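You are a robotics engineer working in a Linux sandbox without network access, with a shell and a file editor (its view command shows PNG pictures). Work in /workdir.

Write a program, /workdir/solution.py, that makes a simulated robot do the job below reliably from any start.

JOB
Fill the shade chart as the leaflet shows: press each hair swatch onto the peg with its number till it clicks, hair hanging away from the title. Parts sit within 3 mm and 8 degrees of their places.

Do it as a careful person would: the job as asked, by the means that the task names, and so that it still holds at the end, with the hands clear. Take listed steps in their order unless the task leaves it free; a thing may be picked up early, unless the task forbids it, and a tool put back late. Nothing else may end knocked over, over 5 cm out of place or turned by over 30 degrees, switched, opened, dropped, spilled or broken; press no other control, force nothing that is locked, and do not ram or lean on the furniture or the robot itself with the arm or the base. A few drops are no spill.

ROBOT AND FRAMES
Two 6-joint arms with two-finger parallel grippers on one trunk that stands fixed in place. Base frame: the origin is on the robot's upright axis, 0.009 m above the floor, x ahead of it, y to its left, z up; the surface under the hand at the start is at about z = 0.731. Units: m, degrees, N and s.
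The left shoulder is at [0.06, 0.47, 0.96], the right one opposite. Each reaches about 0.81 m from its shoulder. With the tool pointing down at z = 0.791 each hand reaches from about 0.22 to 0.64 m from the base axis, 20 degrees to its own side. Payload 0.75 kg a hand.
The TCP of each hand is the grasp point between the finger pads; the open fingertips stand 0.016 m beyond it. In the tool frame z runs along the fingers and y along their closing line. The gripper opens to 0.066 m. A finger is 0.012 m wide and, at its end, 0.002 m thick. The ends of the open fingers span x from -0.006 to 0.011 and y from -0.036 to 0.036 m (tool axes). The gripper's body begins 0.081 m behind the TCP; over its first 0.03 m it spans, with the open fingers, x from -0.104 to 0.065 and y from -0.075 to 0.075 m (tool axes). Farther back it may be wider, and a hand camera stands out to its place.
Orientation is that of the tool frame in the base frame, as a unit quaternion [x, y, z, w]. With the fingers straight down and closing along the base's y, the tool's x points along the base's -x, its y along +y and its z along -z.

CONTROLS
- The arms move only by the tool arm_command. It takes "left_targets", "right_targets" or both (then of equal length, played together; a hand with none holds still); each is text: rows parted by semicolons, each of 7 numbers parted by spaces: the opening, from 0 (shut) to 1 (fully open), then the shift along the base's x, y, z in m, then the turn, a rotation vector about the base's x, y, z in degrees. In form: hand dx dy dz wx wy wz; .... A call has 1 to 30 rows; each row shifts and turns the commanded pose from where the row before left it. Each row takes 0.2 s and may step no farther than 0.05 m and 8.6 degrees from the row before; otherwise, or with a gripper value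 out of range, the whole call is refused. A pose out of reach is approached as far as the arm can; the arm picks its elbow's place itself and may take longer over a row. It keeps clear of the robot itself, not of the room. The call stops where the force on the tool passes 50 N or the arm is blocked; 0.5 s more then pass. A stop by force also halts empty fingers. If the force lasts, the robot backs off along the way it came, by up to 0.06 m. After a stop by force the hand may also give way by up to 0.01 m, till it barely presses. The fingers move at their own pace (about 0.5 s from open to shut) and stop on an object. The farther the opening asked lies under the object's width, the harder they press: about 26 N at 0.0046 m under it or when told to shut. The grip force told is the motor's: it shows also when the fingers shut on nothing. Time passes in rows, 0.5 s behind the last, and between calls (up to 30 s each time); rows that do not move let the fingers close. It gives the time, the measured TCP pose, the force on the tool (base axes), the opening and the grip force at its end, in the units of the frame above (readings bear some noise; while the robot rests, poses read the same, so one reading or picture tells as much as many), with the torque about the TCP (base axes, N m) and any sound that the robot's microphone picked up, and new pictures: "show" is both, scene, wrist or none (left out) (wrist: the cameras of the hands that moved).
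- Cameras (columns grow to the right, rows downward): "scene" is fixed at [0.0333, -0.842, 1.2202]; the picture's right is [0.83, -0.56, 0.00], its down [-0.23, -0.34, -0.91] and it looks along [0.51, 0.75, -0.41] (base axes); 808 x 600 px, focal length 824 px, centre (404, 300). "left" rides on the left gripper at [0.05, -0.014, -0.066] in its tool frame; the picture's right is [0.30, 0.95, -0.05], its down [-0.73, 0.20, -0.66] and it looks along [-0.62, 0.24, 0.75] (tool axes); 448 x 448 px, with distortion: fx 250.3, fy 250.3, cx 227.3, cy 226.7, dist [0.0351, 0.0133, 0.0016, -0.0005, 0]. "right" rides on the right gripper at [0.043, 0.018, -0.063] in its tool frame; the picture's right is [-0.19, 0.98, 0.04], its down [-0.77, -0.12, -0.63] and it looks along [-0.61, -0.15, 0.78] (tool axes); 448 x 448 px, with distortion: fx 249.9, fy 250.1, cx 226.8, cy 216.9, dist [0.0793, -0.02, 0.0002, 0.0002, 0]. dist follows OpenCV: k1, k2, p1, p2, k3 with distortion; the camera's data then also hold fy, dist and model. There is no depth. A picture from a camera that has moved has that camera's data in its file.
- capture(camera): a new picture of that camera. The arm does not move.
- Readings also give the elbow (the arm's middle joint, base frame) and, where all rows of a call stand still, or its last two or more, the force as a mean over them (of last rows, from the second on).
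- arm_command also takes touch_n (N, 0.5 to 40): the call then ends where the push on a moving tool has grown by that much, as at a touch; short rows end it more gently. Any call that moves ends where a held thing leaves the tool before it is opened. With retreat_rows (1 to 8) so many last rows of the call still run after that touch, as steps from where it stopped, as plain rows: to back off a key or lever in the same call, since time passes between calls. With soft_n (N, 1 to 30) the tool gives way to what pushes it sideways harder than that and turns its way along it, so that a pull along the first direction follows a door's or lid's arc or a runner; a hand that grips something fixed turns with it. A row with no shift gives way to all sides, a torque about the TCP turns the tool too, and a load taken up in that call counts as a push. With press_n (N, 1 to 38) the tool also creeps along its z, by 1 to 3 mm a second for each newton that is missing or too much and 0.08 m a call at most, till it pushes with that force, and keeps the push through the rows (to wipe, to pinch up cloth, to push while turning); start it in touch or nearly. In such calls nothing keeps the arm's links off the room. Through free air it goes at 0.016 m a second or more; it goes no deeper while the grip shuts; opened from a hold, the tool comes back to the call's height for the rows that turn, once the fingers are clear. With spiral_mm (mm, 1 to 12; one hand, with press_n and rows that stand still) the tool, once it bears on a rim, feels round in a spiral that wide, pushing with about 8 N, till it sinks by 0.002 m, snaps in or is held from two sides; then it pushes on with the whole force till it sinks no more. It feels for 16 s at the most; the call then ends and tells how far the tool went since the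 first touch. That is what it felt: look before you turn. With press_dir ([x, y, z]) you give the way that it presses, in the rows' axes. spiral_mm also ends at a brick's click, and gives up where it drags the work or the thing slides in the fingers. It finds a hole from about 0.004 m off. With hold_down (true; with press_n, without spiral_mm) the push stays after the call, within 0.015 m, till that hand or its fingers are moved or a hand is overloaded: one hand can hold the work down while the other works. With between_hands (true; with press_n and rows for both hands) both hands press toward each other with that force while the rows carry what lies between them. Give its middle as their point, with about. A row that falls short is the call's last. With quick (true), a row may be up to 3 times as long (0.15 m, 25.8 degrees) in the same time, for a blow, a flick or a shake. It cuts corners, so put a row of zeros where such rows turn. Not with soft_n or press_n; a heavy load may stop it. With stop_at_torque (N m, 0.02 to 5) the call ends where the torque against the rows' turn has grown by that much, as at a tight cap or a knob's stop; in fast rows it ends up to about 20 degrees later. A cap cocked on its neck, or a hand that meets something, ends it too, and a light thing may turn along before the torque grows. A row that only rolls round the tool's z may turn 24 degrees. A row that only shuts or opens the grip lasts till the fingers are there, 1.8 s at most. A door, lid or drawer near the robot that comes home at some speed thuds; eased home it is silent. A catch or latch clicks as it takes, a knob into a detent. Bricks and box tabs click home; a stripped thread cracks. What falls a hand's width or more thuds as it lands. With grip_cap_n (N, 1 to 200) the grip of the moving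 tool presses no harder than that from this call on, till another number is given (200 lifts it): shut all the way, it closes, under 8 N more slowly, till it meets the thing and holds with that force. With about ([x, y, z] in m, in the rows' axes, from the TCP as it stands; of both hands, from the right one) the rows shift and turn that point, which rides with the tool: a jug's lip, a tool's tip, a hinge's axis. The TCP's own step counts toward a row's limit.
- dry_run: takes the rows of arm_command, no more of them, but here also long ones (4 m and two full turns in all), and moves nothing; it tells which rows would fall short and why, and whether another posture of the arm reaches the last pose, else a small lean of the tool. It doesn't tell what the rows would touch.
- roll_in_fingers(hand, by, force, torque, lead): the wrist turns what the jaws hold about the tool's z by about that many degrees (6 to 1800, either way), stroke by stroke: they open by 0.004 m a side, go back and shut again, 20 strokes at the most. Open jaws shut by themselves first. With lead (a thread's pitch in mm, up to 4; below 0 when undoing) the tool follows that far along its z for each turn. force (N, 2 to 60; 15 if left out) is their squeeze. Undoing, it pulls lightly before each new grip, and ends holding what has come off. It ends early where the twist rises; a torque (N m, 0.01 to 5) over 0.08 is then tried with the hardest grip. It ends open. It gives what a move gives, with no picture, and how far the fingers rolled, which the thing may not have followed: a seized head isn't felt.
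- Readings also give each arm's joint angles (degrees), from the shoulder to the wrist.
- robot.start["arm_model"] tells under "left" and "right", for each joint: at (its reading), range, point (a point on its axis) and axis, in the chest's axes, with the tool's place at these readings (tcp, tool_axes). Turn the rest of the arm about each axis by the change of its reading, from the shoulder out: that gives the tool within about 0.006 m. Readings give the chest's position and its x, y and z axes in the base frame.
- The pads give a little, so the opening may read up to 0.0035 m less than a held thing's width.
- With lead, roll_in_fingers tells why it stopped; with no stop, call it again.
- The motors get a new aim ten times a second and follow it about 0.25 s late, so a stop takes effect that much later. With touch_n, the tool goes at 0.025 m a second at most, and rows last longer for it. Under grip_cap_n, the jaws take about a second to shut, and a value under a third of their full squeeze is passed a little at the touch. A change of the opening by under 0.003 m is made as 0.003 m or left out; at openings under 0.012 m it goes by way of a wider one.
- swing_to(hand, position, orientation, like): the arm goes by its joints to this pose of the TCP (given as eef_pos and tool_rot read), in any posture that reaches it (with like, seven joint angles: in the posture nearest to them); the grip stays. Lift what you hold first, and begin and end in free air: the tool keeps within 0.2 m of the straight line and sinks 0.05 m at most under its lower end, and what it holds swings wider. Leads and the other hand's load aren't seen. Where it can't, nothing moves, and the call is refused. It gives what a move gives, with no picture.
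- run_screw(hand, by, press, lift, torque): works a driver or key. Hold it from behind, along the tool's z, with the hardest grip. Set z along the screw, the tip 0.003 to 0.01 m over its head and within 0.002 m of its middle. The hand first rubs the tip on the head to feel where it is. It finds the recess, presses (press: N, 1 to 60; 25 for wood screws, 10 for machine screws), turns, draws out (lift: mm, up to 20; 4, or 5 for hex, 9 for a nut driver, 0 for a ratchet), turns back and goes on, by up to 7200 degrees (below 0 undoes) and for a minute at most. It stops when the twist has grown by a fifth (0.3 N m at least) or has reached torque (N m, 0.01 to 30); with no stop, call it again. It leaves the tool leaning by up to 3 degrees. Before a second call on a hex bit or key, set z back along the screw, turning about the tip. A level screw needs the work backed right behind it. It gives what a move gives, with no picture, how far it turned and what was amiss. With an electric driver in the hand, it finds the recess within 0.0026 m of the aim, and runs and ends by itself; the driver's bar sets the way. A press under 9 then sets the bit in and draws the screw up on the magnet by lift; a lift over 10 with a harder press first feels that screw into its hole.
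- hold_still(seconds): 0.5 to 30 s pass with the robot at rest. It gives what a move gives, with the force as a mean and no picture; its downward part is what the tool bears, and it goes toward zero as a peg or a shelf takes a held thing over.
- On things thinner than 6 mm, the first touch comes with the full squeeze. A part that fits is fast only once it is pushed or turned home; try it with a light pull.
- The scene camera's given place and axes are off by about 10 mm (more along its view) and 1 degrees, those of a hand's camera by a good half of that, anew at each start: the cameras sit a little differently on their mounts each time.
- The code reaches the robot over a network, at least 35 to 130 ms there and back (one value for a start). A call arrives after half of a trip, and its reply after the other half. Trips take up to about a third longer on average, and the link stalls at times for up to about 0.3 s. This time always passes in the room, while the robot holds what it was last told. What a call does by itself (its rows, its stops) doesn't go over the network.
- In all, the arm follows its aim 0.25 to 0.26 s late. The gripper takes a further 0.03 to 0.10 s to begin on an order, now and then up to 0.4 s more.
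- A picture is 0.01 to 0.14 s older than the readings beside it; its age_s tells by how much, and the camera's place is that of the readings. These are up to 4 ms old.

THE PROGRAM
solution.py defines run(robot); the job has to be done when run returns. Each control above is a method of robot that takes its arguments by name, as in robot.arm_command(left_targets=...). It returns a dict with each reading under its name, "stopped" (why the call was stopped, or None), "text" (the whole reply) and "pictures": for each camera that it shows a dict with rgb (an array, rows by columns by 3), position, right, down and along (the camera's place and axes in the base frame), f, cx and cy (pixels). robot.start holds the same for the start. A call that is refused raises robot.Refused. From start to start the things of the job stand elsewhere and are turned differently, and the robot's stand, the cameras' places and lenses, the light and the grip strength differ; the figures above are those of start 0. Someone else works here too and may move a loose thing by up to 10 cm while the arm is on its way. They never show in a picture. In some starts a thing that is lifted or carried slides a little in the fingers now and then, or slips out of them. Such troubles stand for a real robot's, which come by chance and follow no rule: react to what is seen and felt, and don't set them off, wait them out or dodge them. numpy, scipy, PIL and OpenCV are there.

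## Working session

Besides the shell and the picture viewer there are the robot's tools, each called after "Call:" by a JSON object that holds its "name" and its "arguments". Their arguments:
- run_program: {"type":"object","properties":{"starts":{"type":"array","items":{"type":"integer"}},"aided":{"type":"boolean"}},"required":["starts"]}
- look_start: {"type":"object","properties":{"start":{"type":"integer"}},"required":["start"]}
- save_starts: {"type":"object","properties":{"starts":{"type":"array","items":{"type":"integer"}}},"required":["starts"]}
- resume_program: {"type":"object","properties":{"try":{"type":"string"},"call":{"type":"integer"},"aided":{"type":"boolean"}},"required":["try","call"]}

Start 0 reads:
time_s: 0.0
left_eef_pos: [0.3852, 0.1586, 0.9761]
left_tool_rot: [0.003, 1.0, 0.005, -0.005]
left_wrist_force: [-0.1, 0.7, 0.6]
left_moment: [0.01, 0.01, -0.03]
left_grip_width: 0.0659
left_finger_force: 0.1
left_joint angles: [43.7, 19.7, 0.0, 79.2, 0.0, 82.0, 43.4]
left_elbow: [0.1739, 0.3612, 1.2221]
right_eef_pos: [0.3105, -0.1687, 1.0709]
right_tool_rot: [-0.002, 1.0, -0.004, -0.004]
right_wrist_force: [-0.3, 0.5, 0.2]
right_moment: [-0.01, 0.0, -0.01]
right_grip_width: 0.0659
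right_finger_force: 0.1
right_joint angles: [50.2, 6.9, 0.0, 79.2, 0.1, 94.6, 49.9]
right_elbow: [0.121, -0.397, 1.2509]
chest position: [-0.0, 0.0001, 0.9601]
chest axes: [[1.0, -0.0004, 0.0], [0.0004, 1.0, 0.0], [0.0, 0.0, 1.0]]
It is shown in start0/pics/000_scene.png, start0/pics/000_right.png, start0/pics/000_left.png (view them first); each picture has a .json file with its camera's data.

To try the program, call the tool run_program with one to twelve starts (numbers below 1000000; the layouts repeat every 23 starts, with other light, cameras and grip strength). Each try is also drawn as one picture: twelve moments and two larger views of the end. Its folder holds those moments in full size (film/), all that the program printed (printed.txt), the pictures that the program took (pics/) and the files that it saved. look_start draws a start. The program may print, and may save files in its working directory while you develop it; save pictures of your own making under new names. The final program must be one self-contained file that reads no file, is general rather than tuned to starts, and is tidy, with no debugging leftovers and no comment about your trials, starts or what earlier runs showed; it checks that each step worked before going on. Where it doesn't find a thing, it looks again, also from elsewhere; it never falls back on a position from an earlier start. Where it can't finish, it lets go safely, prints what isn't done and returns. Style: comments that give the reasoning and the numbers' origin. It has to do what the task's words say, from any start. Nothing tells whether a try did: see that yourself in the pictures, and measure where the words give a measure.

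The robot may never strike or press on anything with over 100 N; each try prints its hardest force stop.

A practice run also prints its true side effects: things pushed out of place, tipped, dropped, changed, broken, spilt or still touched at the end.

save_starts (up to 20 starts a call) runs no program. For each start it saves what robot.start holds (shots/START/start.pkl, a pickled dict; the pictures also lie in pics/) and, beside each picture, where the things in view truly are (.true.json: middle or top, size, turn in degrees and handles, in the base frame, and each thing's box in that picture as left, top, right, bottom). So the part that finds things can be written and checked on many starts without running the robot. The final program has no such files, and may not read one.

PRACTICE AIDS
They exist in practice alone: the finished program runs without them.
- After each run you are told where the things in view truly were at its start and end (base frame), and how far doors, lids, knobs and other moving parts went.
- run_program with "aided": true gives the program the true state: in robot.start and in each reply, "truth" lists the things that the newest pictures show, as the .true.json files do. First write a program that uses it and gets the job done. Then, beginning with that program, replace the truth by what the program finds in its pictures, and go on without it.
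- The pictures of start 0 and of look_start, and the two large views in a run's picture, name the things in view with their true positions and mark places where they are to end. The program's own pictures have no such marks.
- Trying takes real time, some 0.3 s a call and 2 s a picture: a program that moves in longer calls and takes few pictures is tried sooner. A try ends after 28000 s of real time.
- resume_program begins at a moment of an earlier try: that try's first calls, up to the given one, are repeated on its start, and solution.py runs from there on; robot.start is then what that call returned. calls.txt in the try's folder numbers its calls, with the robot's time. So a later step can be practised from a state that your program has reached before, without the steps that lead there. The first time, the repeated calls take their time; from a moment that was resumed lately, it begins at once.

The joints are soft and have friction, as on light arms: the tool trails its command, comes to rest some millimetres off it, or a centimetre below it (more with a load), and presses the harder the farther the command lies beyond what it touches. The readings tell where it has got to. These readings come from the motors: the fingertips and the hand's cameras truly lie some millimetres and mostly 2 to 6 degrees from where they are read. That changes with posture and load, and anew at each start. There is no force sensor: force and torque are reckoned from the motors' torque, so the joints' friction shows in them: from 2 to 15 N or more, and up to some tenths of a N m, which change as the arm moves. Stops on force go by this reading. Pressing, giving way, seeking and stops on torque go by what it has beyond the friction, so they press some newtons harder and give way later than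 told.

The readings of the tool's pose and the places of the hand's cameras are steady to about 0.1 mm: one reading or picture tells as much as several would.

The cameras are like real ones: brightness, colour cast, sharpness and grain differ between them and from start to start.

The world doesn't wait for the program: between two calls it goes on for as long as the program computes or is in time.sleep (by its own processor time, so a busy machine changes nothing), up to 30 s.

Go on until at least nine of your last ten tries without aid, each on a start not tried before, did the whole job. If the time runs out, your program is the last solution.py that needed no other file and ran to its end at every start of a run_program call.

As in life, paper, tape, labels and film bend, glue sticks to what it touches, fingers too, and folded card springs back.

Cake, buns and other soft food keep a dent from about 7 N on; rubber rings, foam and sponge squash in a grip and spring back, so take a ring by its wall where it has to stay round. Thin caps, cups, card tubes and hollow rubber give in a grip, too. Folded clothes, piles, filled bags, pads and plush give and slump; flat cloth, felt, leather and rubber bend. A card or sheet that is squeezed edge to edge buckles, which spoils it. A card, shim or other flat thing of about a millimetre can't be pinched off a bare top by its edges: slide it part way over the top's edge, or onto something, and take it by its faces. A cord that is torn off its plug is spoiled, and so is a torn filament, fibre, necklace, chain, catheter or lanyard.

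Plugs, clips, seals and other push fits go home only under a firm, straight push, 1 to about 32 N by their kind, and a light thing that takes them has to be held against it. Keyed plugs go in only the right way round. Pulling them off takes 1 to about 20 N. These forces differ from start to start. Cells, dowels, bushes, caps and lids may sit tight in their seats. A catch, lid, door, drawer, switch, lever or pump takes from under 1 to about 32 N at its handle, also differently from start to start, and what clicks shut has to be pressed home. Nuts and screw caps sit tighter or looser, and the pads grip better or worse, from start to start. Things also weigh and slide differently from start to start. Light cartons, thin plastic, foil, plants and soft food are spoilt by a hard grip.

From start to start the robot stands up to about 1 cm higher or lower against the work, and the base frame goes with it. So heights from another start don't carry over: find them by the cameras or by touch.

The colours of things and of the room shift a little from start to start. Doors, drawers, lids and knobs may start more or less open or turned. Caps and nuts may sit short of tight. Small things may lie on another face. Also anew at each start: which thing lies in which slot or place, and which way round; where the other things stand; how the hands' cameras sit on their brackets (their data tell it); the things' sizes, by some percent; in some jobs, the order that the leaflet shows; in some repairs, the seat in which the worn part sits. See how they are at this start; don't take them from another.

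```bash
cd /workdir && ls -laR . | head -50 && cat start0/pics/*.json; nproc; free -g; python3 -c "import cv2, scipy, numpy; print(cv2.__version__, scipy.__version__, numpy.__version__)"
```

```text
.:
total 16
drwxr-xr-x  4 agent agent 4096 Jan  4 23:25 .
drwxr-xr-x 22 root  root  4096 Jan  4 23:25 ..
drwxr-xr-x  2 agent agent 4096 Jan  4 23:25 pics
drwxr-xr-x  3 agent agent 4096 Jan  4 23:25 start0

./pics:
total 8
drwxr-xr-x 2 agent agent 4096 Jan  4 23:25 .
drwxr-xr-x 4 agent agent 4096 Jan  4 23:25 ..

./start0:
total 12
drwxr-xr-x 3 agent agent 4096 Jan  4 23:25 .
drwxr-xr-x 4 agent agent 4096 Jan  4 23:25 ..
drwxr-xr-x 2 agent agent 4096 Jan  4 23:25 pics

./start0/pics:
total 1056
drwxr-xr-x 2 agent agent   4096 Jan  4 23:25 .
drwxr-xr-x 3 agent agent   4096 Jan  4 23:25 ..
-rw-r--r-- 1 agent agent    274 Jan  1  1970 000_left.json
-rw-r--r-- 1 agent agent 226999 Jan  1  1970 000_left.png
-rw-r--r-- 1 agent agent    276 Jan  1  1970 000_right.json
-rw-r--r-- 1 agent agent 246124 Jan  1  1970 000_right.png
-rw-r--r-- 1 agent agent    197 Jan  1  1970 000_scene.json
-rw-r--r-- 1 agent agent 578743 Jan  1  1970 000_scene.png
{"position": [0.336, 0.1445, 1.0419], "right": [-0.2987, 0.9523, 0.0623], "down": [0.7331, 0.1872, 0.6539], "along": [0.6111, 0.241, -0.7541], "f": 250.3, "cx": 227.3, "cy": 226.7, "fy": 250.3, "dist": [0.0351, 0.0133, 0.0016, -0.0005, 0], "model": "radial", "age_s": 0.031}{"position": [0.2686, -0.1498, 1.1346], "right": [0.1843, 0.9815, -0.0517], "down": [0.7722, -0.112, 0.6254], "along": [0.6081, -0.1552, -0.7785], "f": 249.9, "cx": 226.8, "cy": 216.9, "fy": 250.1, "dist": [0.0793, -0.02, 0.0002, 0.0002, 0], "model": "radial", "age_s": 0.035}{"position": [0.0333, -0.842, 1.2202], "right": [0.8287, -0.5598, 0.0], "down": [-0.2312, -0.3422, -0.9107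], "along": [0.5098, 0.7547, -0.413], "f": 824.2, "cx": 404.0, "cy": 300.0, "age_s": 0.095}2
               total        used        free      shared  buff/cache   available
Mem:               3           0           3           0           0           3
Swap:              0           0           0
4.12.0 1.16.1 2.3.5
```

View /workdir/start0/pics/000_scene.png

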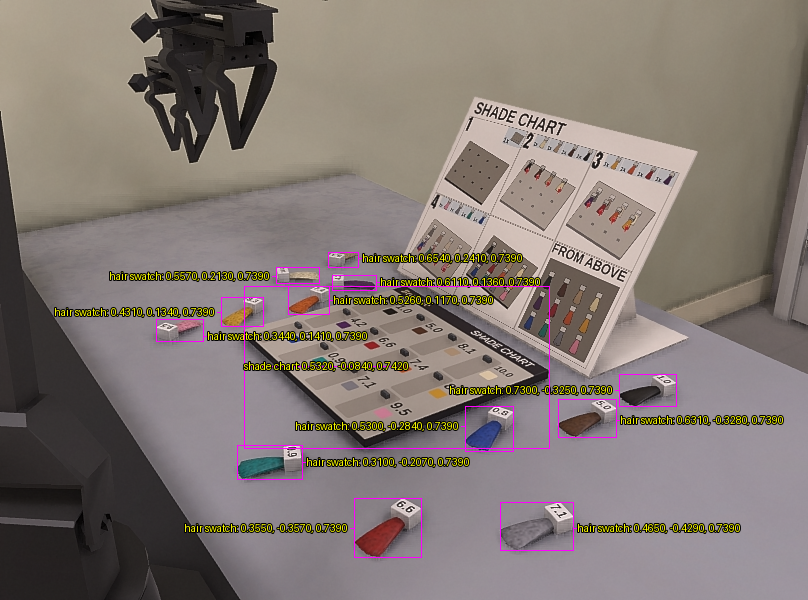

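View /workdir/start0/pics/000_right.png

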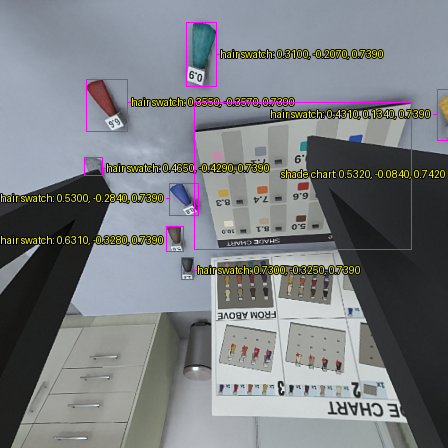

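View /workdir/start0/pics/000_left.png

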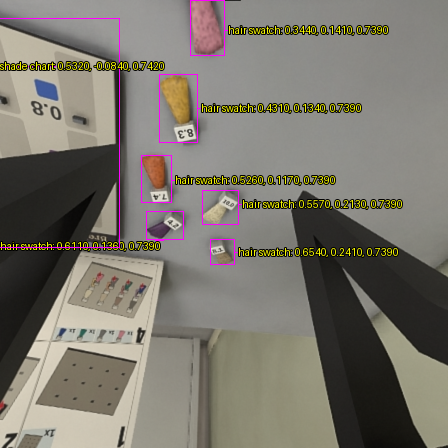

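Call:
{"name": "save_starts", "arguments": {"starts": [0,1,2,3,4,5,6,7,8,9,10,11]}}

```text
shots/0: start.pkl, pics/000_scene.true.json, pics/000_right.true.json, pics/000_left.true.json
shots/1: start.pkl, pics/000_scene.true.json, pics/000_right.true.json, pics/000_left.true.json
shots/2: start.pkl, pics/000_scene.true.json, pics/000_right.true.json, pics/000_left.true.json
shots/3: start.pkl, pics/000_scene.true.json, pics/000_right.true.json, pics/000_left.true.json
shots/4: start.pkl, pics/000_scene.true.json, pics/000_right.true.json, pics/000_left.true.json
shots/5: start.pkl, pics/000_scene.true.json, pics/000_right.true.json, pics/000_left.true.json
shots/6: start.pkl, pics/000_scene.true.json, pics/000_right.true.json, pics/000_left.true.json
shots/7: start.pkl, pics/000_scene.true.json, pics/000_right.true.json, pics/000_left.true.json
shots/8: start.pkl, pics/000_scene.true.json, pics/000_right.true.json, pics/000_left.true.json
shots/9: start.pkl, pics/000_scene.true.json, pics/000_right.true.json, pics/000_left.true.json
shots/10: start.pkl, pics/000_scene.true.json, pics/000_right.true.json, pics/000_left.true.json
shots/11: start.pkl, pics/000_scene.true.json, pics/000_right.true.json, pics/000_left.true.json
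```

```bash
cd /workdir && ls -R shots/0; cat shots/0/pics/000_scene.true.json; python3 -c "
import pickle
d=pickle.load(open('shots/0/start.pkl','rb'))
for k,v in d.items():
    if k=='pictures':
        for c,p in v.items(): print(c,{a:(b if a!='rgb' else b.shape) for a,b in p.items()})
    else: print(k,':',v)
"
```

```text
shots/0:
pics
start.pkl

shots/0/pics:
000_left.json
000_left.png
000_left.true.json
000_right.json
000_right.png
000_right.true.json
000_scene.json
000_scene.png
000_scene.true.json
{"time_s": 0.0, "things": [{"name": "hair swatch", "centre": [0.73, -0.325, 0.739], "size": [0.029, 0.063, 0.016], "yaw": -100.0, "tilt": 0, "foot_top_z": [0.731, 0.747], "box": [619, 374, 676, 406]}, {"name": "hair swatch", "centre": [0.631, -0.328, 0.739], "size": [0.029, 0.063, 0.016], "yaw": -94.0, "tilt": 0, "foot_top_z": [0.731, 0.747], "box": [558, 399, 616, 437]}, {"name": "hair swatch", "centre": [0.654, 0.241, 0.739], "size": [0.029, 0.063, 0.016], "yaw": 123.0, "tilt": 0, "foot_top_z": [0.731, 0.747], "box": [328, 252, 358, 267]}, {"name": "hair swatch", "centre": [0.557, 0.213, 0.739], "size": [0.029, 0.063, 0.016], "yaw": 71.0, "tilt": 0, "foot_top_z": [0.731, 0.747], "box": [276, 267, 319, 283]}, {"name": "hair swatch", "centre": [0.611, 0.136, 0.739], "size": [0.029, 0.063, 0.016], "yaw": 58.0, "tilt": 0, "foot_top_z": [0.731, 0.747], "box": [332, 275, 376, 290]}, {"name": "hair swatch", "centre": [0.355, -0.357, 0.739], "size": [0.029, 0.063, 0.016], "yaw": -75.0, "tilt": 0, "foot_top_z": [0.731, 0.747], "box": [354, 498, 421, 557]}, {"name": "hair swatch", "centre": [0.526, 0.117, 0.739], "size": [0.029, 0.063, 0.016], "yaw": -72.0, "tilt": 0, "foot_top_z": [0.731, 0.747], "box": [288, 286, 329, 314]}, {"name": "hair swatch", "centre": [0.431, 0.134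, 0.739], "size": [0.029, 0.063, 0.016], "yaw": -65.0, "tilt": 0, "foot_top_z": [0.731, 0.747], "box": [221, 297, 263, 326]}, {"name": "hair swatch", "centre": [0.53, -0.284, 0.739], "size": [0.029, 0.063, 0.016], "yaw": -68.0, "tilt": 0, "foot_top_z": [0.731, 0.747], "box": [465, 406, 513, 451]}, {"name": "hair swatch", "centre": [0.31, -0.207, 0.739], "size": [0.029, 0.063, 0.016], "yaw": -114.0, "tilt": 0, "foot_top_z": [0.731, 0.747], "box": [237, 445, 302, 479]}, {"name": "hair swatch", "centre": [0.465, -0.429, 0.739], "size": [0.029, 0.063, 0.016], "yaw": -101.0, "tilt": 0, "foot_top_z": [0.731, 0.747], "box": [500, 502, 573, 550]}, {"name": "hair swatch", "centre": [0.344, 0.141, 0.739], "size": [0.029, 0.063, 0.016], "yaw": 117.0, "tilt": 0, "foot_top_z": [0.731, 0.747], "box": [156, 319, 203, 341]}, {"name": "shade chart", "centre": [0.532, -0.084, 0.742], "size": [0.304, 0.257, 0.022], "yaw": -90.0, "tilt": 0, "foot_top_z": [0.731, 0.753], "box": [244, 286, 549, 448]}]}stopped : None
text : time_s: 0.0
left_eef_pos: [0.3852, 0.1586, 0.9761]
left_tool_rot: [0.003, 1.0, 0.005, -0.005]
left_wrist_force: [-0.1, 0.7, 0.6]
left_moment: [0.01, 0.01, -0.03]
left_grip_width: 0.0659
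left_finger_force: 0.1
left_joint angles: [43.7, 19.7, 0.0, 79.2, 0.0, 82.0, 43.4]
left_elbow: [0.1739, 0.3612, 1.2221]
right_eef_pos: [0.3105, -0.1687, 1.0709]
right_tool_rot: [-0.002, 1.0, -0.004, -0.004]
right_wrist_force: [-0.3, 0.5, 0.2]
right_moment: [-0.01, 0.0, -0.01]
right_grip_width: 0.0659
right_finger_force: 0.1
right_joint angles: [50.2, 6.9, 0.0, 79.2, 0.1, 94.6, 49.9]
right_elbow: [0.121, -0.397, 1.2509]
chest position: [-0.0, 0.0001, 0.9601]
chest axes: [[1.0, -0.0004, 0.0], [0.0004, 1.0, 0.0], [0.0, 0.0, 1.0]]
time_s : 0.0
left_eef_pos : [0.3852, 0.1586, 0.9761]
left_tool_rot : [0.003, 1.0, 0.005, -0.005]
left_wrist_force : [-0.1, 0.7, 0.6]
left_moment : [0.01, 0.01, -0.03]
left_grip_width : 0.0659
left_finger_force : 0.1
left_joint angles : [43.7, 19.7, 0.0, 79.2, 0.0, 82.0, 43.4]
left_elbow : [0.1739, 0.3612, 1.2221]
right_eef_pos : [0.3105, -0.1687, 1.0709]
right_tool_rot : [-0.002, 1.0, -0.004, -0.004]
right_wrist_force : [-0.3, 0.5, 0.2]
right_moment : [-0.01, 0.0, -0.01]
right_grip_width : 0.0659
right_finger_force : 0.1
right_joint angles : [50.2, 6.9, 0.0, 79.2, 0.1, 94.6, 49.9]
right_elbow : [0.121, -0.397, 1.2509]
chest position : [-0.0, 0.0001, 0.9601]
chest axes : [[1.0, -0.0004, 0.0], [0.0004, 1.0, 0.0], [0.0, 0.0, 1.0]]
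scene {'position': array([ 0.0333, -0.842 ,  1.2202]), 'right': array([ 0.8287, -0.5598,  0.    ]), 'down': array([-0.2312, -0.3422, -0.9107]), 'along': array([ 0.5098,  0.7547, -0.413 ]), 'f': 824.2, 'cx': 404.0, 'cy': 300.0, 'age_s': 0.095, 'rgb': (600, 808, 3)}
right {'position': array([ 0.2686, -0.1498,  1.1346]), 'right': array([ 0.1843,  0.9815, -0.0517]), 'down': array([ 0.7722, -0.112 ,  0.6254]), 'along': array([ 0.6081, -0.1552, -0.7785]), 'f': 249.9, 'cx': 226.8, 'cy': 216.9, 'fy': 250.1, 'dist': array([ 0.0793, -0.02  ,  0.0002,  0.0002,  0.    ]), 'model': 'radial', 'age_s': 0.035, 'rgb': (448, 448, 3)}
left {'position': array([0.336 , 0.1445, 1.0419]), 'right': array([-0.2987,  0.9523,  0.0623]), 'down': array([0.7331, 0.1872, 0.6539]), 'along': array([ 0.6111,  0.241 , -0.7541]), 'f': 250.3, 'cx': 227.3, 'cy': 226.7, 'fy': 250.3, 'dist': array([ 0.0351,  0.0133,  0.0016, -0.0005,  0.    ]), 'model': 'radial', 'age_s': 0.031, 'rgb': (448, 448, 3)}
arm_model : {'left': {'at': [43.74, 19.68, 0.0, 79.22, 0.02, 82.01, 43.42], 'range': [[-175.0, 175.0], [-104.0, 70.0], [0.0, 0.0], [2.0, 178.0], [-175.0, 175.0], [-105.0, 126.0], [-175.0, 175.0]], 'point': [[0.06, 0.47, -0.048], [0.06, 0.47, 0.0], [0.06, 0.47, 0.0], [0.1735, 0.3614, 0.2624], [0.3163, 0.2247, 0.2314], [0.3876, 0.1564, 0.216], [0.3864, 0.1576, 0.1112]], 'axis': [[0.0, 0.0, -1.0], [0.6914, 0.7225, 0.0], [0.0, 0.0, 0.0], [0.6914, 0.7225, 0.0], [-0.7137, 0.6831, 0.1548], [0.6914, 0.7225, -0.0003], [0.0118, -0.0109, 0.9999]], 'slides': [False, False, False, False, False, False, False], 'tcp': [0.3854, 0.1586, 0.0162], 'tool_axes': [[-0.9999, 0.0047, 0.011], [0.0048, 0.9999, 0.0108], [-0.011, 0.0109, -0.9999]]}, 'right': {'at': [50.22, 6.95, 0.0, 79.21, 0.13, 94.6, 49.94], 'range': [[-175.0, 175.0], [-104.0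, 70.0], [0.0, 0.0], [2.0, 178.0], [-175.0, 175.0], [-105.0, 126.0], [-175.0, 175.0]], 'point': [[0.06, -0.47, -0.0481], [0.06, -0.47, 0.0], [0.06, -0.47, 0.0], [0.121, -0.3967, 0.2906], [0.2487, -0.2433, 0.304], [0.3125, -0.1666, 0.3107], [0.3115, -0.1675, 0.2059]], 'axis': [[0.0, 0.0, 1.0], [-0.7686, 0.6398, 0.0], [0.0, 0.0, 0.0], [-0.7686, 0.6398, 0.0], [0.6383, 0.7668, 0.0669], [-0.7687, 0.6397, 0.0023], [-0.0103, -0.0088, -0.9999]], 'slides': [False, False, False, False, False, False, False], 'tcp': [0.3106, -0.1684, 0.1109], 'tool_axes': [[-0.9999, -0.0042, 0.0096], [-0.0043, 1.0, -0.0088], [-0.0095, -0.0088, -0.9999]]}}
```

```bash
cd /workdir && mkdir -p v && python3 -c "
from PIL import Image
for g in range(3):
    W=Image.new('RGB',(1616,1200))
    for i in range(4):
        W.paste(Image.open(f'shots/{g*4+i}/pics/000_scene.png'),((i%2)*808,(i//2)*600))
    W.save(f'v/sc{g}.png')
im=Image.open('shots/0/pics/000_scene.png').crop((220,80,720,460)).resize((1500,1140),Image.LANCZOS); im.save('v/z.png')
"
python3 -c "
import json
for s in range(12):
    t=json.load(open(f'/workdir/shots/{s}/pics/000_scene.true.json'))['things']
    print(s,[ (x['name'],x['centre'],x['size'],x['yaw'],x['foot_top_z']) for x in t if x['name']!='hair swatch'], t[0]['size'])
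    print('   ',[(x['centre'][0],x['centre'][1],int(x['yaw']),x['tilt']) for x in t if x['name']=='hair swatch'])
"
```

```text
0 [('shade chart', [0.532, -0.084, 0.742], [0.304, 0.257, 0.022], -90.0, [0.731, 0.753])] [0.029, 0.063, 0.016]
    [(0.73, -0.325, -100, 0), (0.631, -0.328, -94, 0), (0.654, 0.241, 123, 0), (0.557, 0.213, 71, 0), (0.611, 0.136, 58, 0), (0.355, -0.357, -75, 0), (0.526, 0.117, -72, 0), (0.431, 0.134, -65, 0), (0.53, -0.284, -68, 0), (0.31, -0.207, -114, 0), (0.465, -0.429, -101, 0), (0.344, 0.141, 117, 0)]
1 [('shade chart', [0.537, 0.049, 0.751], [0.343, 0.289, 0.025], -89.0, [0.739, 0.763]), ('chart leaflet', [0.806, 0.083, 0.871], [0.418, 0.192, 0.264], -89.0, [0.739, 1.003])] [0.033, 0.071, 0.018]
    [(0.507, 0.39, -61, 0), (0.547, -0.194, 97, 0), (0.654, 0.352, -93, 0), (0.436, -0.226, -125, 0), (0.536, -0.304, 78, 0), (0.403, 0.29, 108, 0), (0.719, -0.259, 103, 0), (0.336, -0.23, 80, 0), (0.522, 0.265, -89, 0), (0.626, 0.267, 84, 0), (0.396, 0.346, -67, 0), (0.628, -0.238, -125, 0)]
2 [('shade chart', [0.524, 0.014, 0.744], [0.341, 0.288, 0.025], -91.0, [0.732, 0.757])] [0.033, 0.07, 0.018]
    [(0.404, -0.219, -146, 0), (0.632, 0.22, -106, 0), (0.486, -0.328, 110, 0), (0.642, 0.352, 85, 0), (0.518, -0.258, 90, 0), (0.324, 0.158, 100, 0), (0.342, 0.235, 119, 0), (0.692, -0.282, -113, 0), (0.606, -0.223, -59, 0), (0.301, -0.258, 105, 0), (0.54, 0.239, 90, 0), (0.539, 0.386, 96, 0)]
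3 [('shade chart', [0.529, -0.021, 0.748], [0.298, 0.251, 0.021], -99.0, [0.737, 0.759])] [0.029, 0.061, 0.016]
    [(0.502, -0.308, -129, 0), (0.491, -0.219, 81, 0), (0.635, 0.173, -107, 0), (0.526, -0.365, -83, 0), (0.653, 0.301, -61, 0), (0.406, -0.201, -130, 0), (0.455, 0.222, -84, 0), (0.552, 0.227, 73, 0), (0.631, -0.301, -108, 0), (0.566, 0.328, -129, 0), (0.361, 0.193, -49, 0), (0.38, -0.348, -102, 0)]
4 [('shade chart', [0.509, -0.01, 0.743], [0.297, 0.251, 0.021], -92.0, [0.732, 0.753])] [0.029, 0.061, 0.016]
    [(0.592, -0.237, 65, 0), (0.6, -0.323, 68, 0), (0.433, 0.226, 94, 0), (0.324, -0.204, -107, 0), (0.403, -0.335, -61, 0), (0.512, -0.253, 113, 0), (0.404, 0.279, 73, 0), (0.519, 0.313, -73, 0), (0.647, 0.266, -47, 0), (0.694, 0.184, -81, 0), (0.561, 0.233, -108, 0), (0.412, -0.253, 69, 0)]
5 [('shade chart', [0.537, 0.025, 0.749], [0.303, 0.256, 0.022], -87.0, [0.738, 0.76])] [0.029, 0.063, 0.016]
    [(0.348, 0.087, 103, 0), (0.664, 0.313, -86, 0), (0.406, -0.184, 96, 0), (0.511, -0.238, -80, 0), (0.708, 0.259, 101, 0), (0.523, 0.303, -67, 0), (0.511, 0.218, -93, 0), (0.603, -0.317, -102, 0), (0.628, -0.218, -93, 0), (0.427, -0.298, -104, 0), (0.353, -0.245, 60, 0), (0.303, 0.307, -97, 0)]
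6 [('shade chart', [0.545, 0.015, 0.744], [0.33, 0.279, 0.024], -87.0, [0.732, 0.756])] [0.032, 0.068, 0.018]
    [(0.532, -0.349, 79, 0), (0.55, 0.308, -115, 0), (0.549, -0.196, -78, 0), (0.445, -0.219, -145, 0), (0.361, -0.287, 61, 0), (0.625, 0.258, -111, 0), (0.496, 0.373, -79, 0), (0.695, -0.202, -144, 0), (0.428, 0.241, -74, 0), (0.426, 0.304, -69, 0), (0.538, 0.247, -80, 0), (0.644, -0.283, -118, 0)]
7 [('shade chart', [0.518, 0.017, 0.751], [0.324, 0.274, 0.023], -95.0, [0.74, 0.763])] [0.031, 0.067, 0.017]
    [(0.526, -0.194, -90, 0), (0.53, 0.252, 87, 0), (0.382, -0.19, 90, 0), (0.348, 0.253, -102, 0), (0.634, 0.243, -116, 0), (0.59, -0.299, -125, 0), (0.639, 0.334, 107, 0), (0.321, -0.243, 90, 0), (0.541, 0.329, -108, 0), (0.444, 0.267, -72, 0), (0.489, -0.288, 106, 0), (0.654, -0.219, 51, 0)]
8 [('shade chart', [0.541, -0.023, 0.748], [0.327, 0.276, 0.024], -96.0, [0.736, 0.76])] [0.032, 0.068, 0.017]
    [(0.473, 0.206, -69, 0), (0.682, 0.286, 104, 0), (0.596, -0.364, -128, 0), (0.311, -0.163, -98, 0), (0.648, 0.22, -122, 0), (0.334, -0.296, -93, 0), (0.562, 0.303, 63, 0), (0.506, -0.252, 81, 0), (0.468, -0.316, 87, 0), (0.558, 0.187, -94, 0), (0.59, -0.287, 88, 0), (0.354, 0.202, 89, 0)]
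9 [('shade chart', [0.527, 0.031, 0.752], [0.316, 0.266, 0.023], -89.0, [0.741, 0.764])] [0.031, 0.065, 0.017]
    [(0.395, 0.249, 90, 0), (0.642, 0.349, 102, 0), (0.402, -0.284, -119, 0), (0.496, 0.259, -65, 0), (0.334, -0.168, -111, 0), (0.527, 0.32, -79, 0), (0.341, -0.249, 124, 0), (0.633, -0.306, -65, 0), (0.527, -0.226, -88, 0), (0.386, 0.386, -113, 0), (0.665, -0.234, 93, 0), (0.606, 0.256, -108, 0)]
10 [('shade chart', [0.52, 0.019, 0.749], [0.33, 0.278, 0.024], -91.0, [0.738, 0.761])] [0.032, 0.068, 0.018]
    [(0.694, 0.32, -66, 0), (0.547, 0.268, -111, 0), (0.333, 0.278, 87, 0), (0.41, -0.216, -121, 0), (0.505, -0.23, 78, 0), (0.426, -0.3, 88, 0), (0.646, 0.23, 103, 0), (0.608, -0.293, -109, 0), (0.62, -0.217, -120, 0), (0.455, 0.246, -79, 0), (0.302, -0.209, -109, 0), (0.507, 0.361, -116, 0)]
11 [('shade chart', [0.539, 0.059, 0.749], [0.327, 0.276, 0.024], -84.0, [0.737, 0.76])] [0.032, 0.068, 0.017]
    [(0.55, -0.148, 113, 0), (0.735, -0.23, -100, 0), (0.657, -0.146, -95, 0), (0.508, 0.255, -77, 0), (0.382, -0.231, 115, 0), (0.465, -0.204, -101, 0), (0.498, 0.416, 77, 0), (0.629, 0.397, 125, 0), (0.545, -0.259, -53, 0), (0.32, 0.175, 123, 0), (0.6, 0.295, 71, 0), (0.34, 0.337, -73, 0)]
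```

View /workdir/v/z.png

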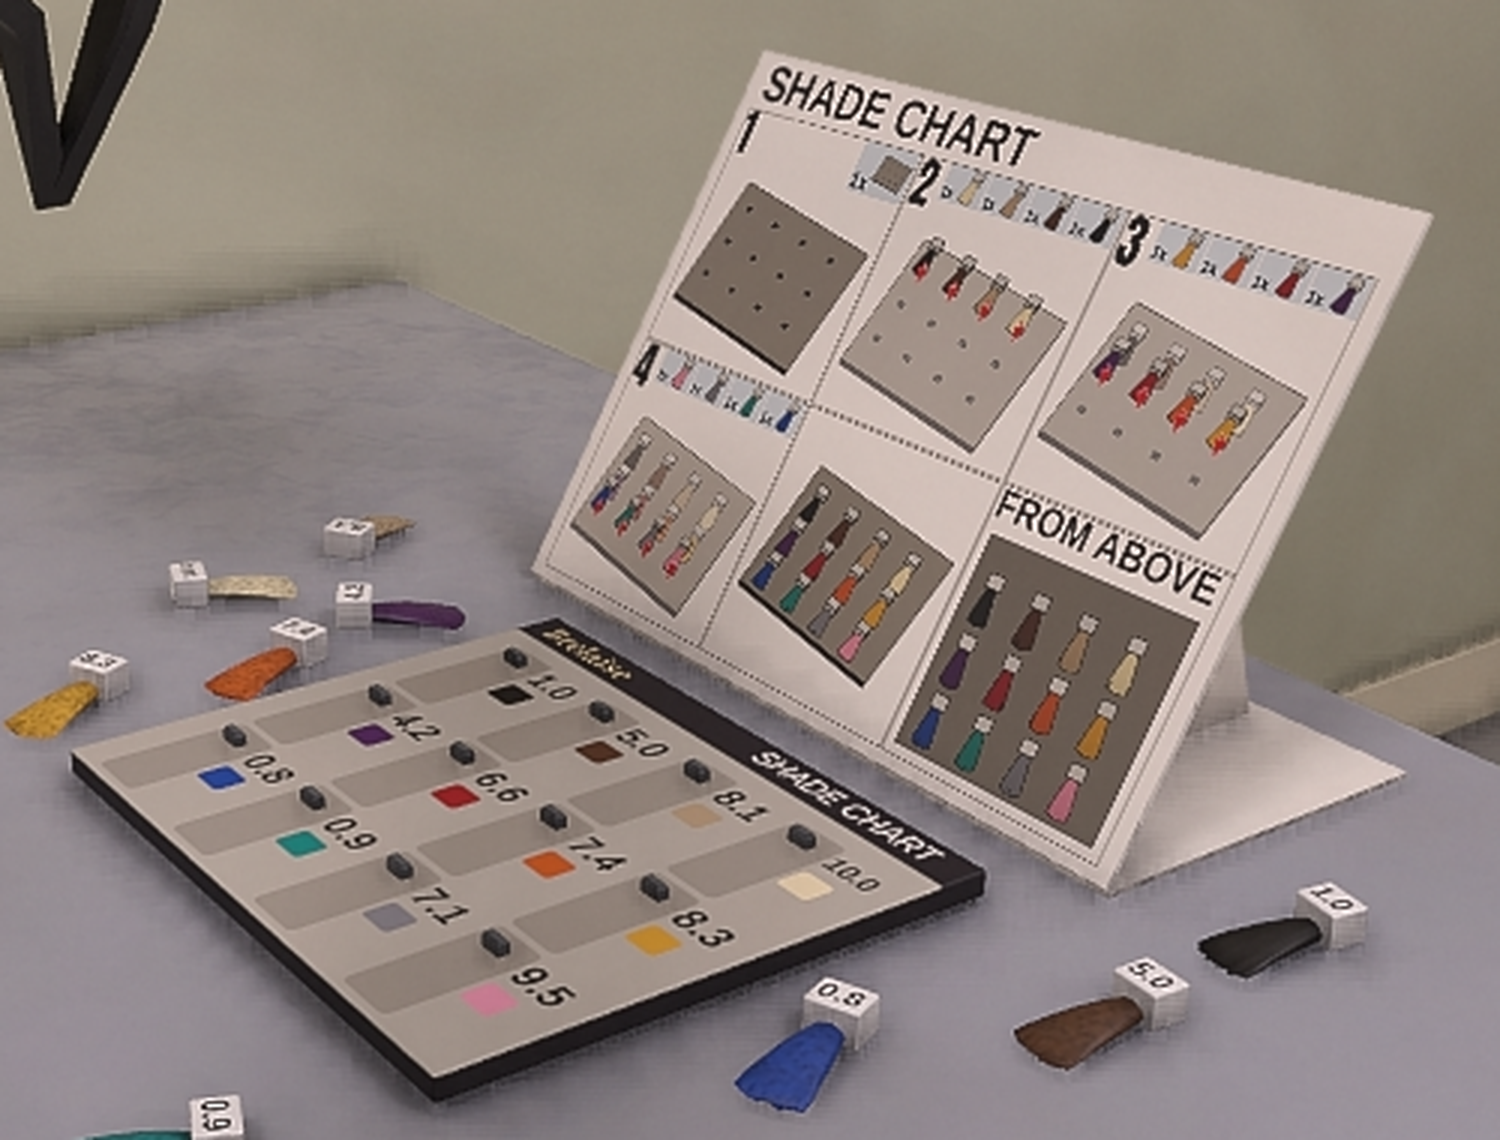

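View /workdir/v/sc0.png

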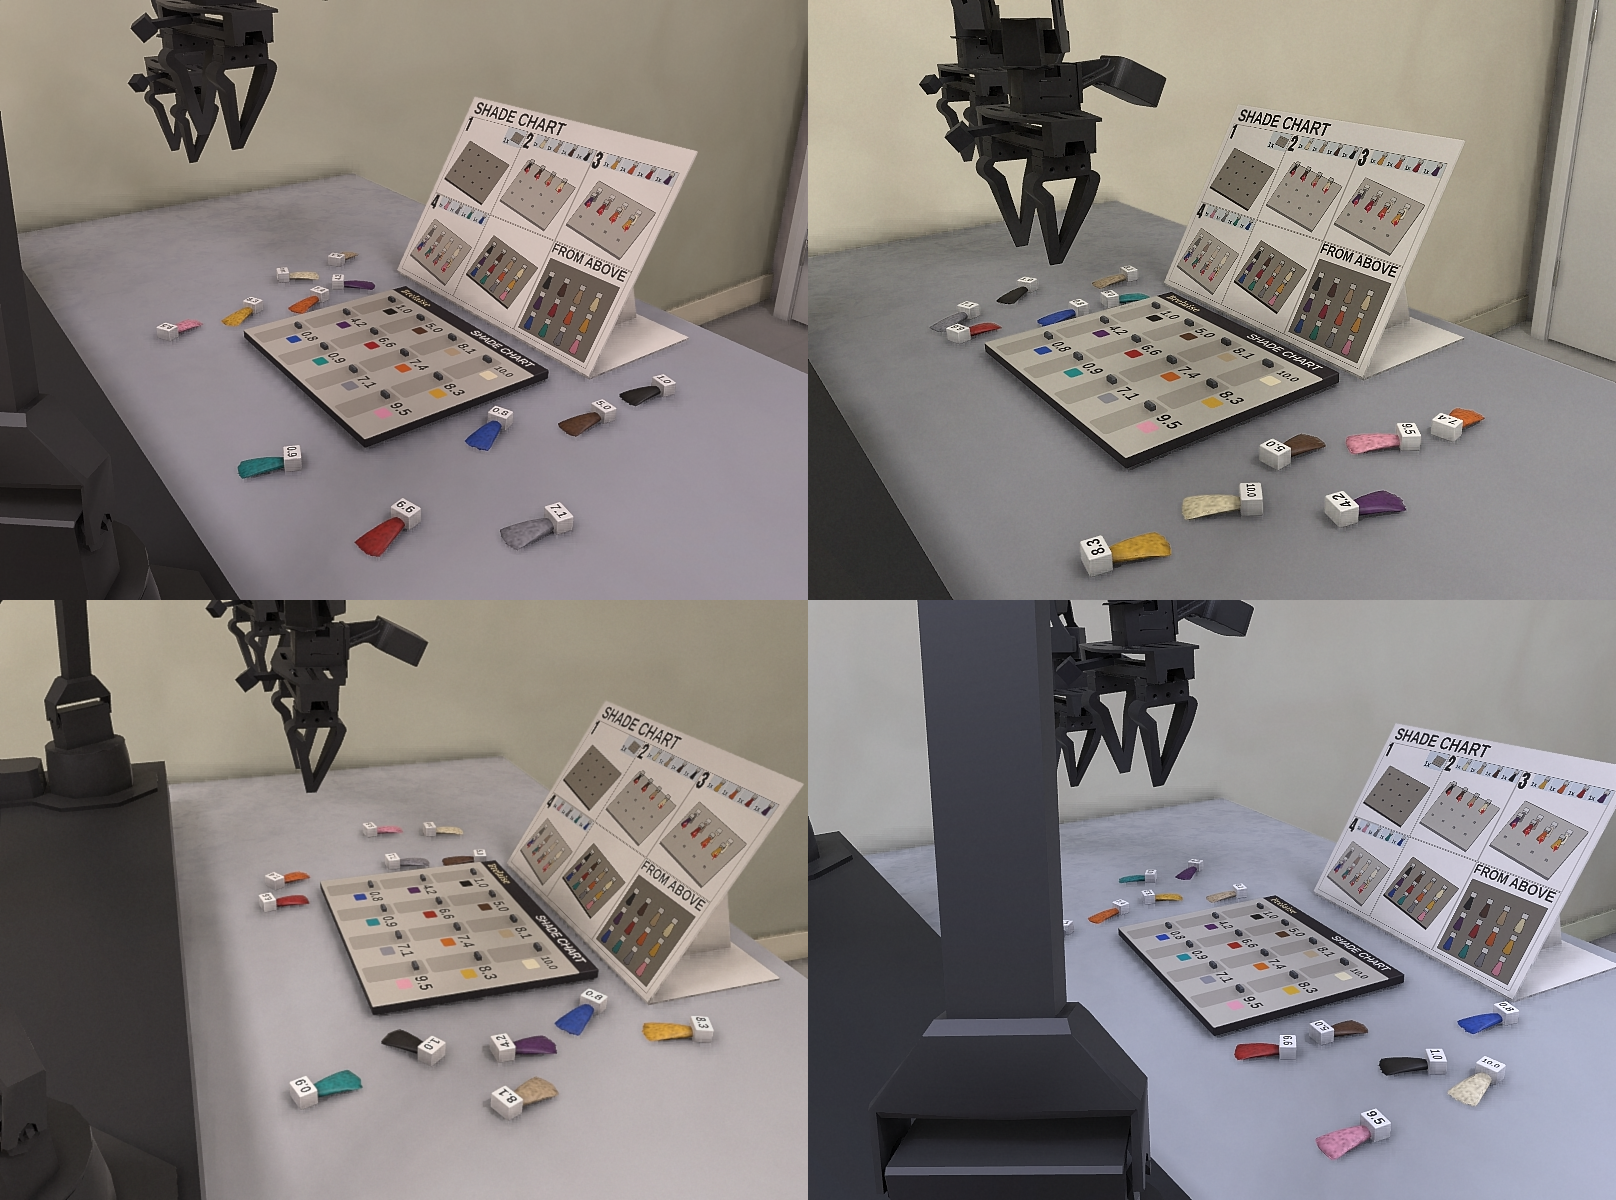

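View /workdir/v/sc1.png

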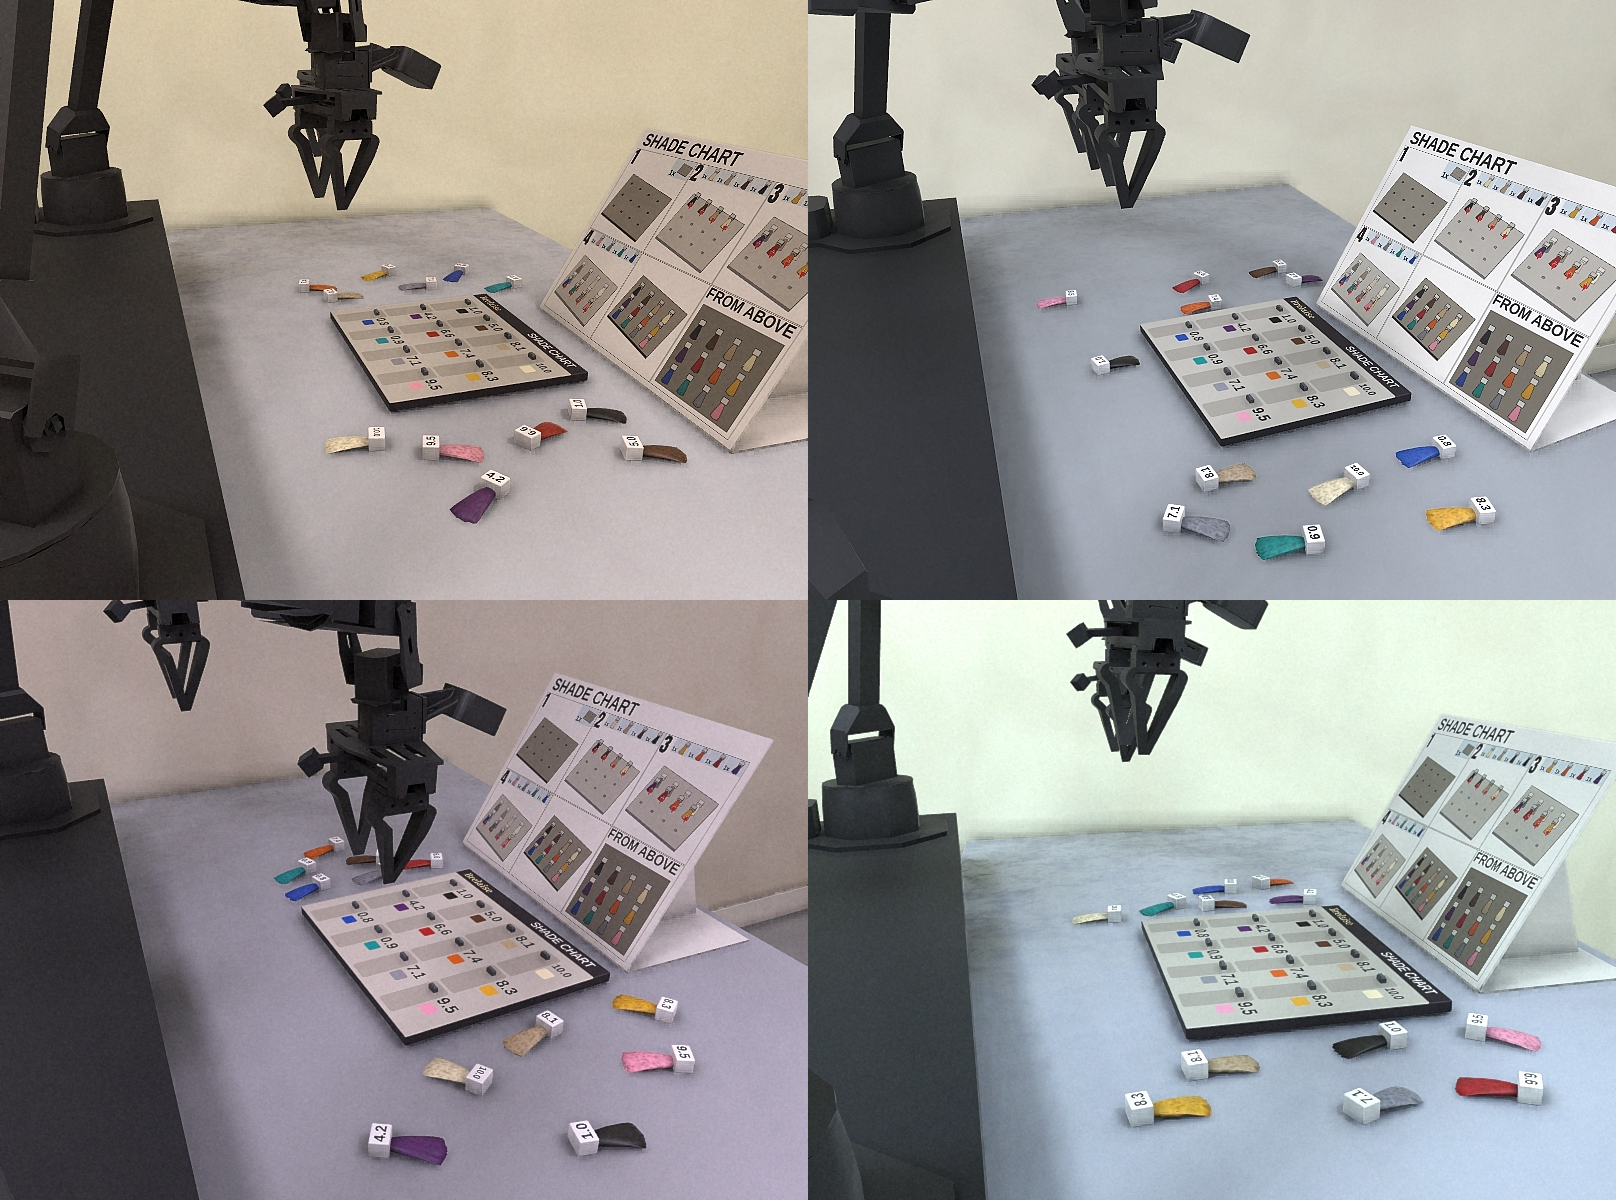

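```bash
cd /workdir && python3 -c "
from PIL import Image
W=Image.new('RGB',(448*4,448*3))
for i in range(6):
    for j,c in enumerate(['left','right']):
        k=i*2+j
        W.paste(Image.open(f'shots/{i+1}/pics/000_{c}.png').rotate(180),((k%4)*448,(k//4)*448))
W.save('v/w.png')
"
cat > /tmp/a.py <<'E'
import pickle,numpy as np
from scipy.spatial.transform import Rotation as R
np.set_printoptions(precision=3,suppress=True,linewidth=200)
for s in range(12):
    d=pickle.load(open(f'/workdir/shots/{s}/start.pkl','rb'))
    for h in ['left','right']:
        p=d['pictures'][h];Rt=R.from_quat(d[h+'_tool_rot']).as_matrix()
        print(s,h[0],np.array(d[h+'_eef_pos']),np.array(d[h+'_tool_rot']),Rt.T@(p['position']-d[h+'_eef_pos']),Rt.T@p['along'],p['f'],p['cx'],p['cy'],d[h+'_grip_width'])
    p=d['pictures']['scene'];print('   scene',p['position'],p['along'],p['f'],d['chest position'],d['chest axes'][0])
E
python3 /tmp/a.py
```

```text
0 l [0.385 0.159 0.976] [ 0.003  1.     0.005 -0.005] [ 0.05  -0.014 -0.065] [-0.617  0.237  0.75 ] 250.3 227.3 226.7 0.0659
0 r [ 0.31  -0.169  1.071] [-0.002  1.    -0.004 -0.004] [ 0.042  0.019 -0.064] [-0.614 -0.151  0.775] 249.9 226.8 216.9 0.0659
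   scene [ 0.033 -0.842  1.22 ] [ 0.51   0.755 -0.413] 824.2 [-0.0, 0.0001, 0.9601] [1.0, -0.0004, 0.0]
1 l [0.417 0.233 0.992] [ 0.001  1.     0.004 -0.008] [ 0.052 -0.01  -0.068] [-0.541  0.088  0.836] 241.5 230.2 224.2 0.0659
1 r [ 0.333 -0.115  0.986] [-0.001  1.    -0.006 -0.005] [ 0.046  0.018 -0.067] [-0.556 -0.218  0.802] 295.4 211.7 225.7 0.0659
   scene [ 0.067 -0.723  1.169] [ 0.541  0.758 -0.364] 801.9 [0.0002, 0.0001, 0.96] [1.0, 0.0, 0.0]
2 l [0.319 0.152 1.069] [ 0.002  1.     0.006 -0.004] [ 0.053 -0.015 -0.063] [-0.506  0.148  0.85 ] 245.4 217.6 212.1 0.0659
2 r [ 0.329 -0.128  1.026] [-0.001  1.    -0.007 -0.004] [ 0.046  0.009 -0.066] [-0.591 -0.184  0.785] 238.5 216.4 216.9 0.0659
   scene [ 0.202 -0.827  1.262] [ 0.267  0.853 -0.449] 757.7 [0.0001, -0.0, 0.96] [1.0, -0.0004, 0.0]
3 l [0.382 0.166 0.975] [ 0.002  1.     0.005 -0.006] [ 0.056 -0.01  -0.065] [-0.593  0.138  0.794] 241.3 221.1 231.3 0.066
3 r [ 0.326 -0.136  1.035] [-0.002  1.    -0.007 -0.005] [ 0.049  0.018 -0.064] [-0.56  -0.088  0.824] 275.9 227.2 213.4 0.066
   scene [-0.007 -0.697  1.15 ] [ 0.543  0.756 -0.366] 756.7 [0.0002, -0.0001, 0.9599] [1.0, -0.0003, 0.0]
4 l [0.388 0.152 0.979] [ 0.002  1.     0.006 -0.006] [ 0.05  -0.016 -0.064] [-0.519  0.17   0.838] 278.4 234.3 232.6 0.0659
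4 r [ 0.333 -0.113  0.981] [-0.003  1.    -0.007 -0.005] [ 0.046  0.014 -0.063] [-0.571 -0.199  0.796] 285.2 224.3 225.8 0.0659
   scene [ 0.146 -0.817  1.139] [ 0.313  0.886 -0.343] 721.8 [0.0002, -0.0, 0.9601] [1.0, 0.0001, 0.0]
5 l [0.334 0.114 1.029] [ 0.002  1.     0.007 -0.005] [ 0.054 -0.013 -0.065] [-0.544  0.192  0.817] 290.9 228.4 221.2 0.0659
5 r [ 0.317 -0.155  1.066] [-0.003  1.    -0.006 -0.004] [ 0.048  0.014 -0.062] [-0.624 -0.111  0.773] 248.5 224.9 221.6 0.0659
   scene [ 0.168 -0.783  1.247] [ 0.289  0.846 -0.448] 766.2 [-0.0001, -0.0, 0.96] [1.0, 0.0004, 0.0]
6 l [0.269 0.107 1.073] [ 0.002  1.     0.007 -0.003] [ 0.051 -0.015 -0.067] [-0.601  0.109  0.792] 282.1 223.5 210.6 0.066
6 r [ 0.379 -0.173  0.976] [-0.002  1.    -0.005 -0.005] [ 0.049  0.006 -0.066] [-0.617 -0.203  0.761] 267.6 236.8 222.3 0.066
   scene [ 0.156 -0.733  1.239] [ 0.359  0.808 -0.468] 732.9 [0.0002, -0.0, 0.9602] [1.0, -0.0003, 0.0]
7 l [0.39  0.254 0.977] [ 0.002  1.     0.005 -0.007] [ 0.05  -0.006 -0.064] [-0.535  0.191  0.823] 302.9 231.3 222.7 0.066
7 r [ 0.348 -0.056  1.021] [-0.002  1.    -0.008 -0.005] [ 0.047  0.017 -0.064] [-0.551 -0.213  0.807] 247.8 224.5 220.2 0.066
   scene [ 0.187 -0.815  1.115] [ 0.29   0.913 -0.287] 813.2 [0.0001, 0.0001, 0.9599] [1.0, 0.0, 0.0]
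8 l [0.304 0.18  1.066] [ 0.002  1.     0.006 -0.004] [ 0.056 -0.011 -0.067] [-0.565  0.159  0.809] 234.1 225.3 222.6 0.0661
8 r [ 0.284 -0.043  1.04 ] [-0.002  1.    -0.006 -0.004] [ 0.05   0.011 -0.063] [-0.595 -0.091  0.798] 281.9 222.9 220.2 0.0661
   scene [ 0.033 -0.833  1.113] [ 0.445  0.851 -0.279] 737.2 [-0.0001, -0.0001, 0.9601] [1.0, -0.0003, 0.0]
9 l [0.416 0.37  1.027] [ 0.     1.     0.002 -0.009] [ 0.05  -0.01  -0.066] [-0.612  0.186  0.769] 249.9 234.2 233.9 0.0661
9 r [ 0.288 -0.001  1.036] [-0.003  1.    -0.009 -0.004] [ 0.048  0.013 -0.067] [-0.535 -0.086  0.84 ] 279.7 224.6 226.5 0.0661
   scene [ 0.267 -0.851  1.173] [ 0.142  0.925 -0.352] 705.5 [-0.0001, 0.0001, 0.96] [1.0, 0.0001, 0.0]
10 l [0.385 0.271 0.985] [ 0.002  1.     0.004 -0.006] [ 0.046 -0.013 -0.062] [-0.547  0.205  0.812] 286.0 229.5 218.5 0.066
10 r [ 0.348 -0.056  1.016] [-0.003  1.    -0.007 -0.006] [ 0.052  0.015 -0.062] [-0.518 -0.195  0.833] 249.0 231.0 230.5 0.066
   scene [ 0.274 -0.777  1.185] [ 0.197  0.893 -0.404] 760.5 [-0.0001, 0.0, 0.96] [1.0, -0.0002, 0.0]
11 l [0.415 0.419 0.976] [ 0.001  1.     0.002 -0.007] [ 0.043 -0.014 -0.062] [-0.576  0.153  0.803] 284.4 225.2 234.9 0.0659
11 r [ 0.286 -0.031  1.056] [-0.002  1.    -0.008 -0.004] [ 0.048  0.017 -0.065] [-0.572 -0.197  0.796] 236.8 217.7 230.1 0.0659
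   scene [ 0.258 -0.828  1.2  ] [ 0.218  0.902 -0.372] 716.3 [-0.0001, -0.0001, 0.96] [1.0, -0.0002, 0.0]
```

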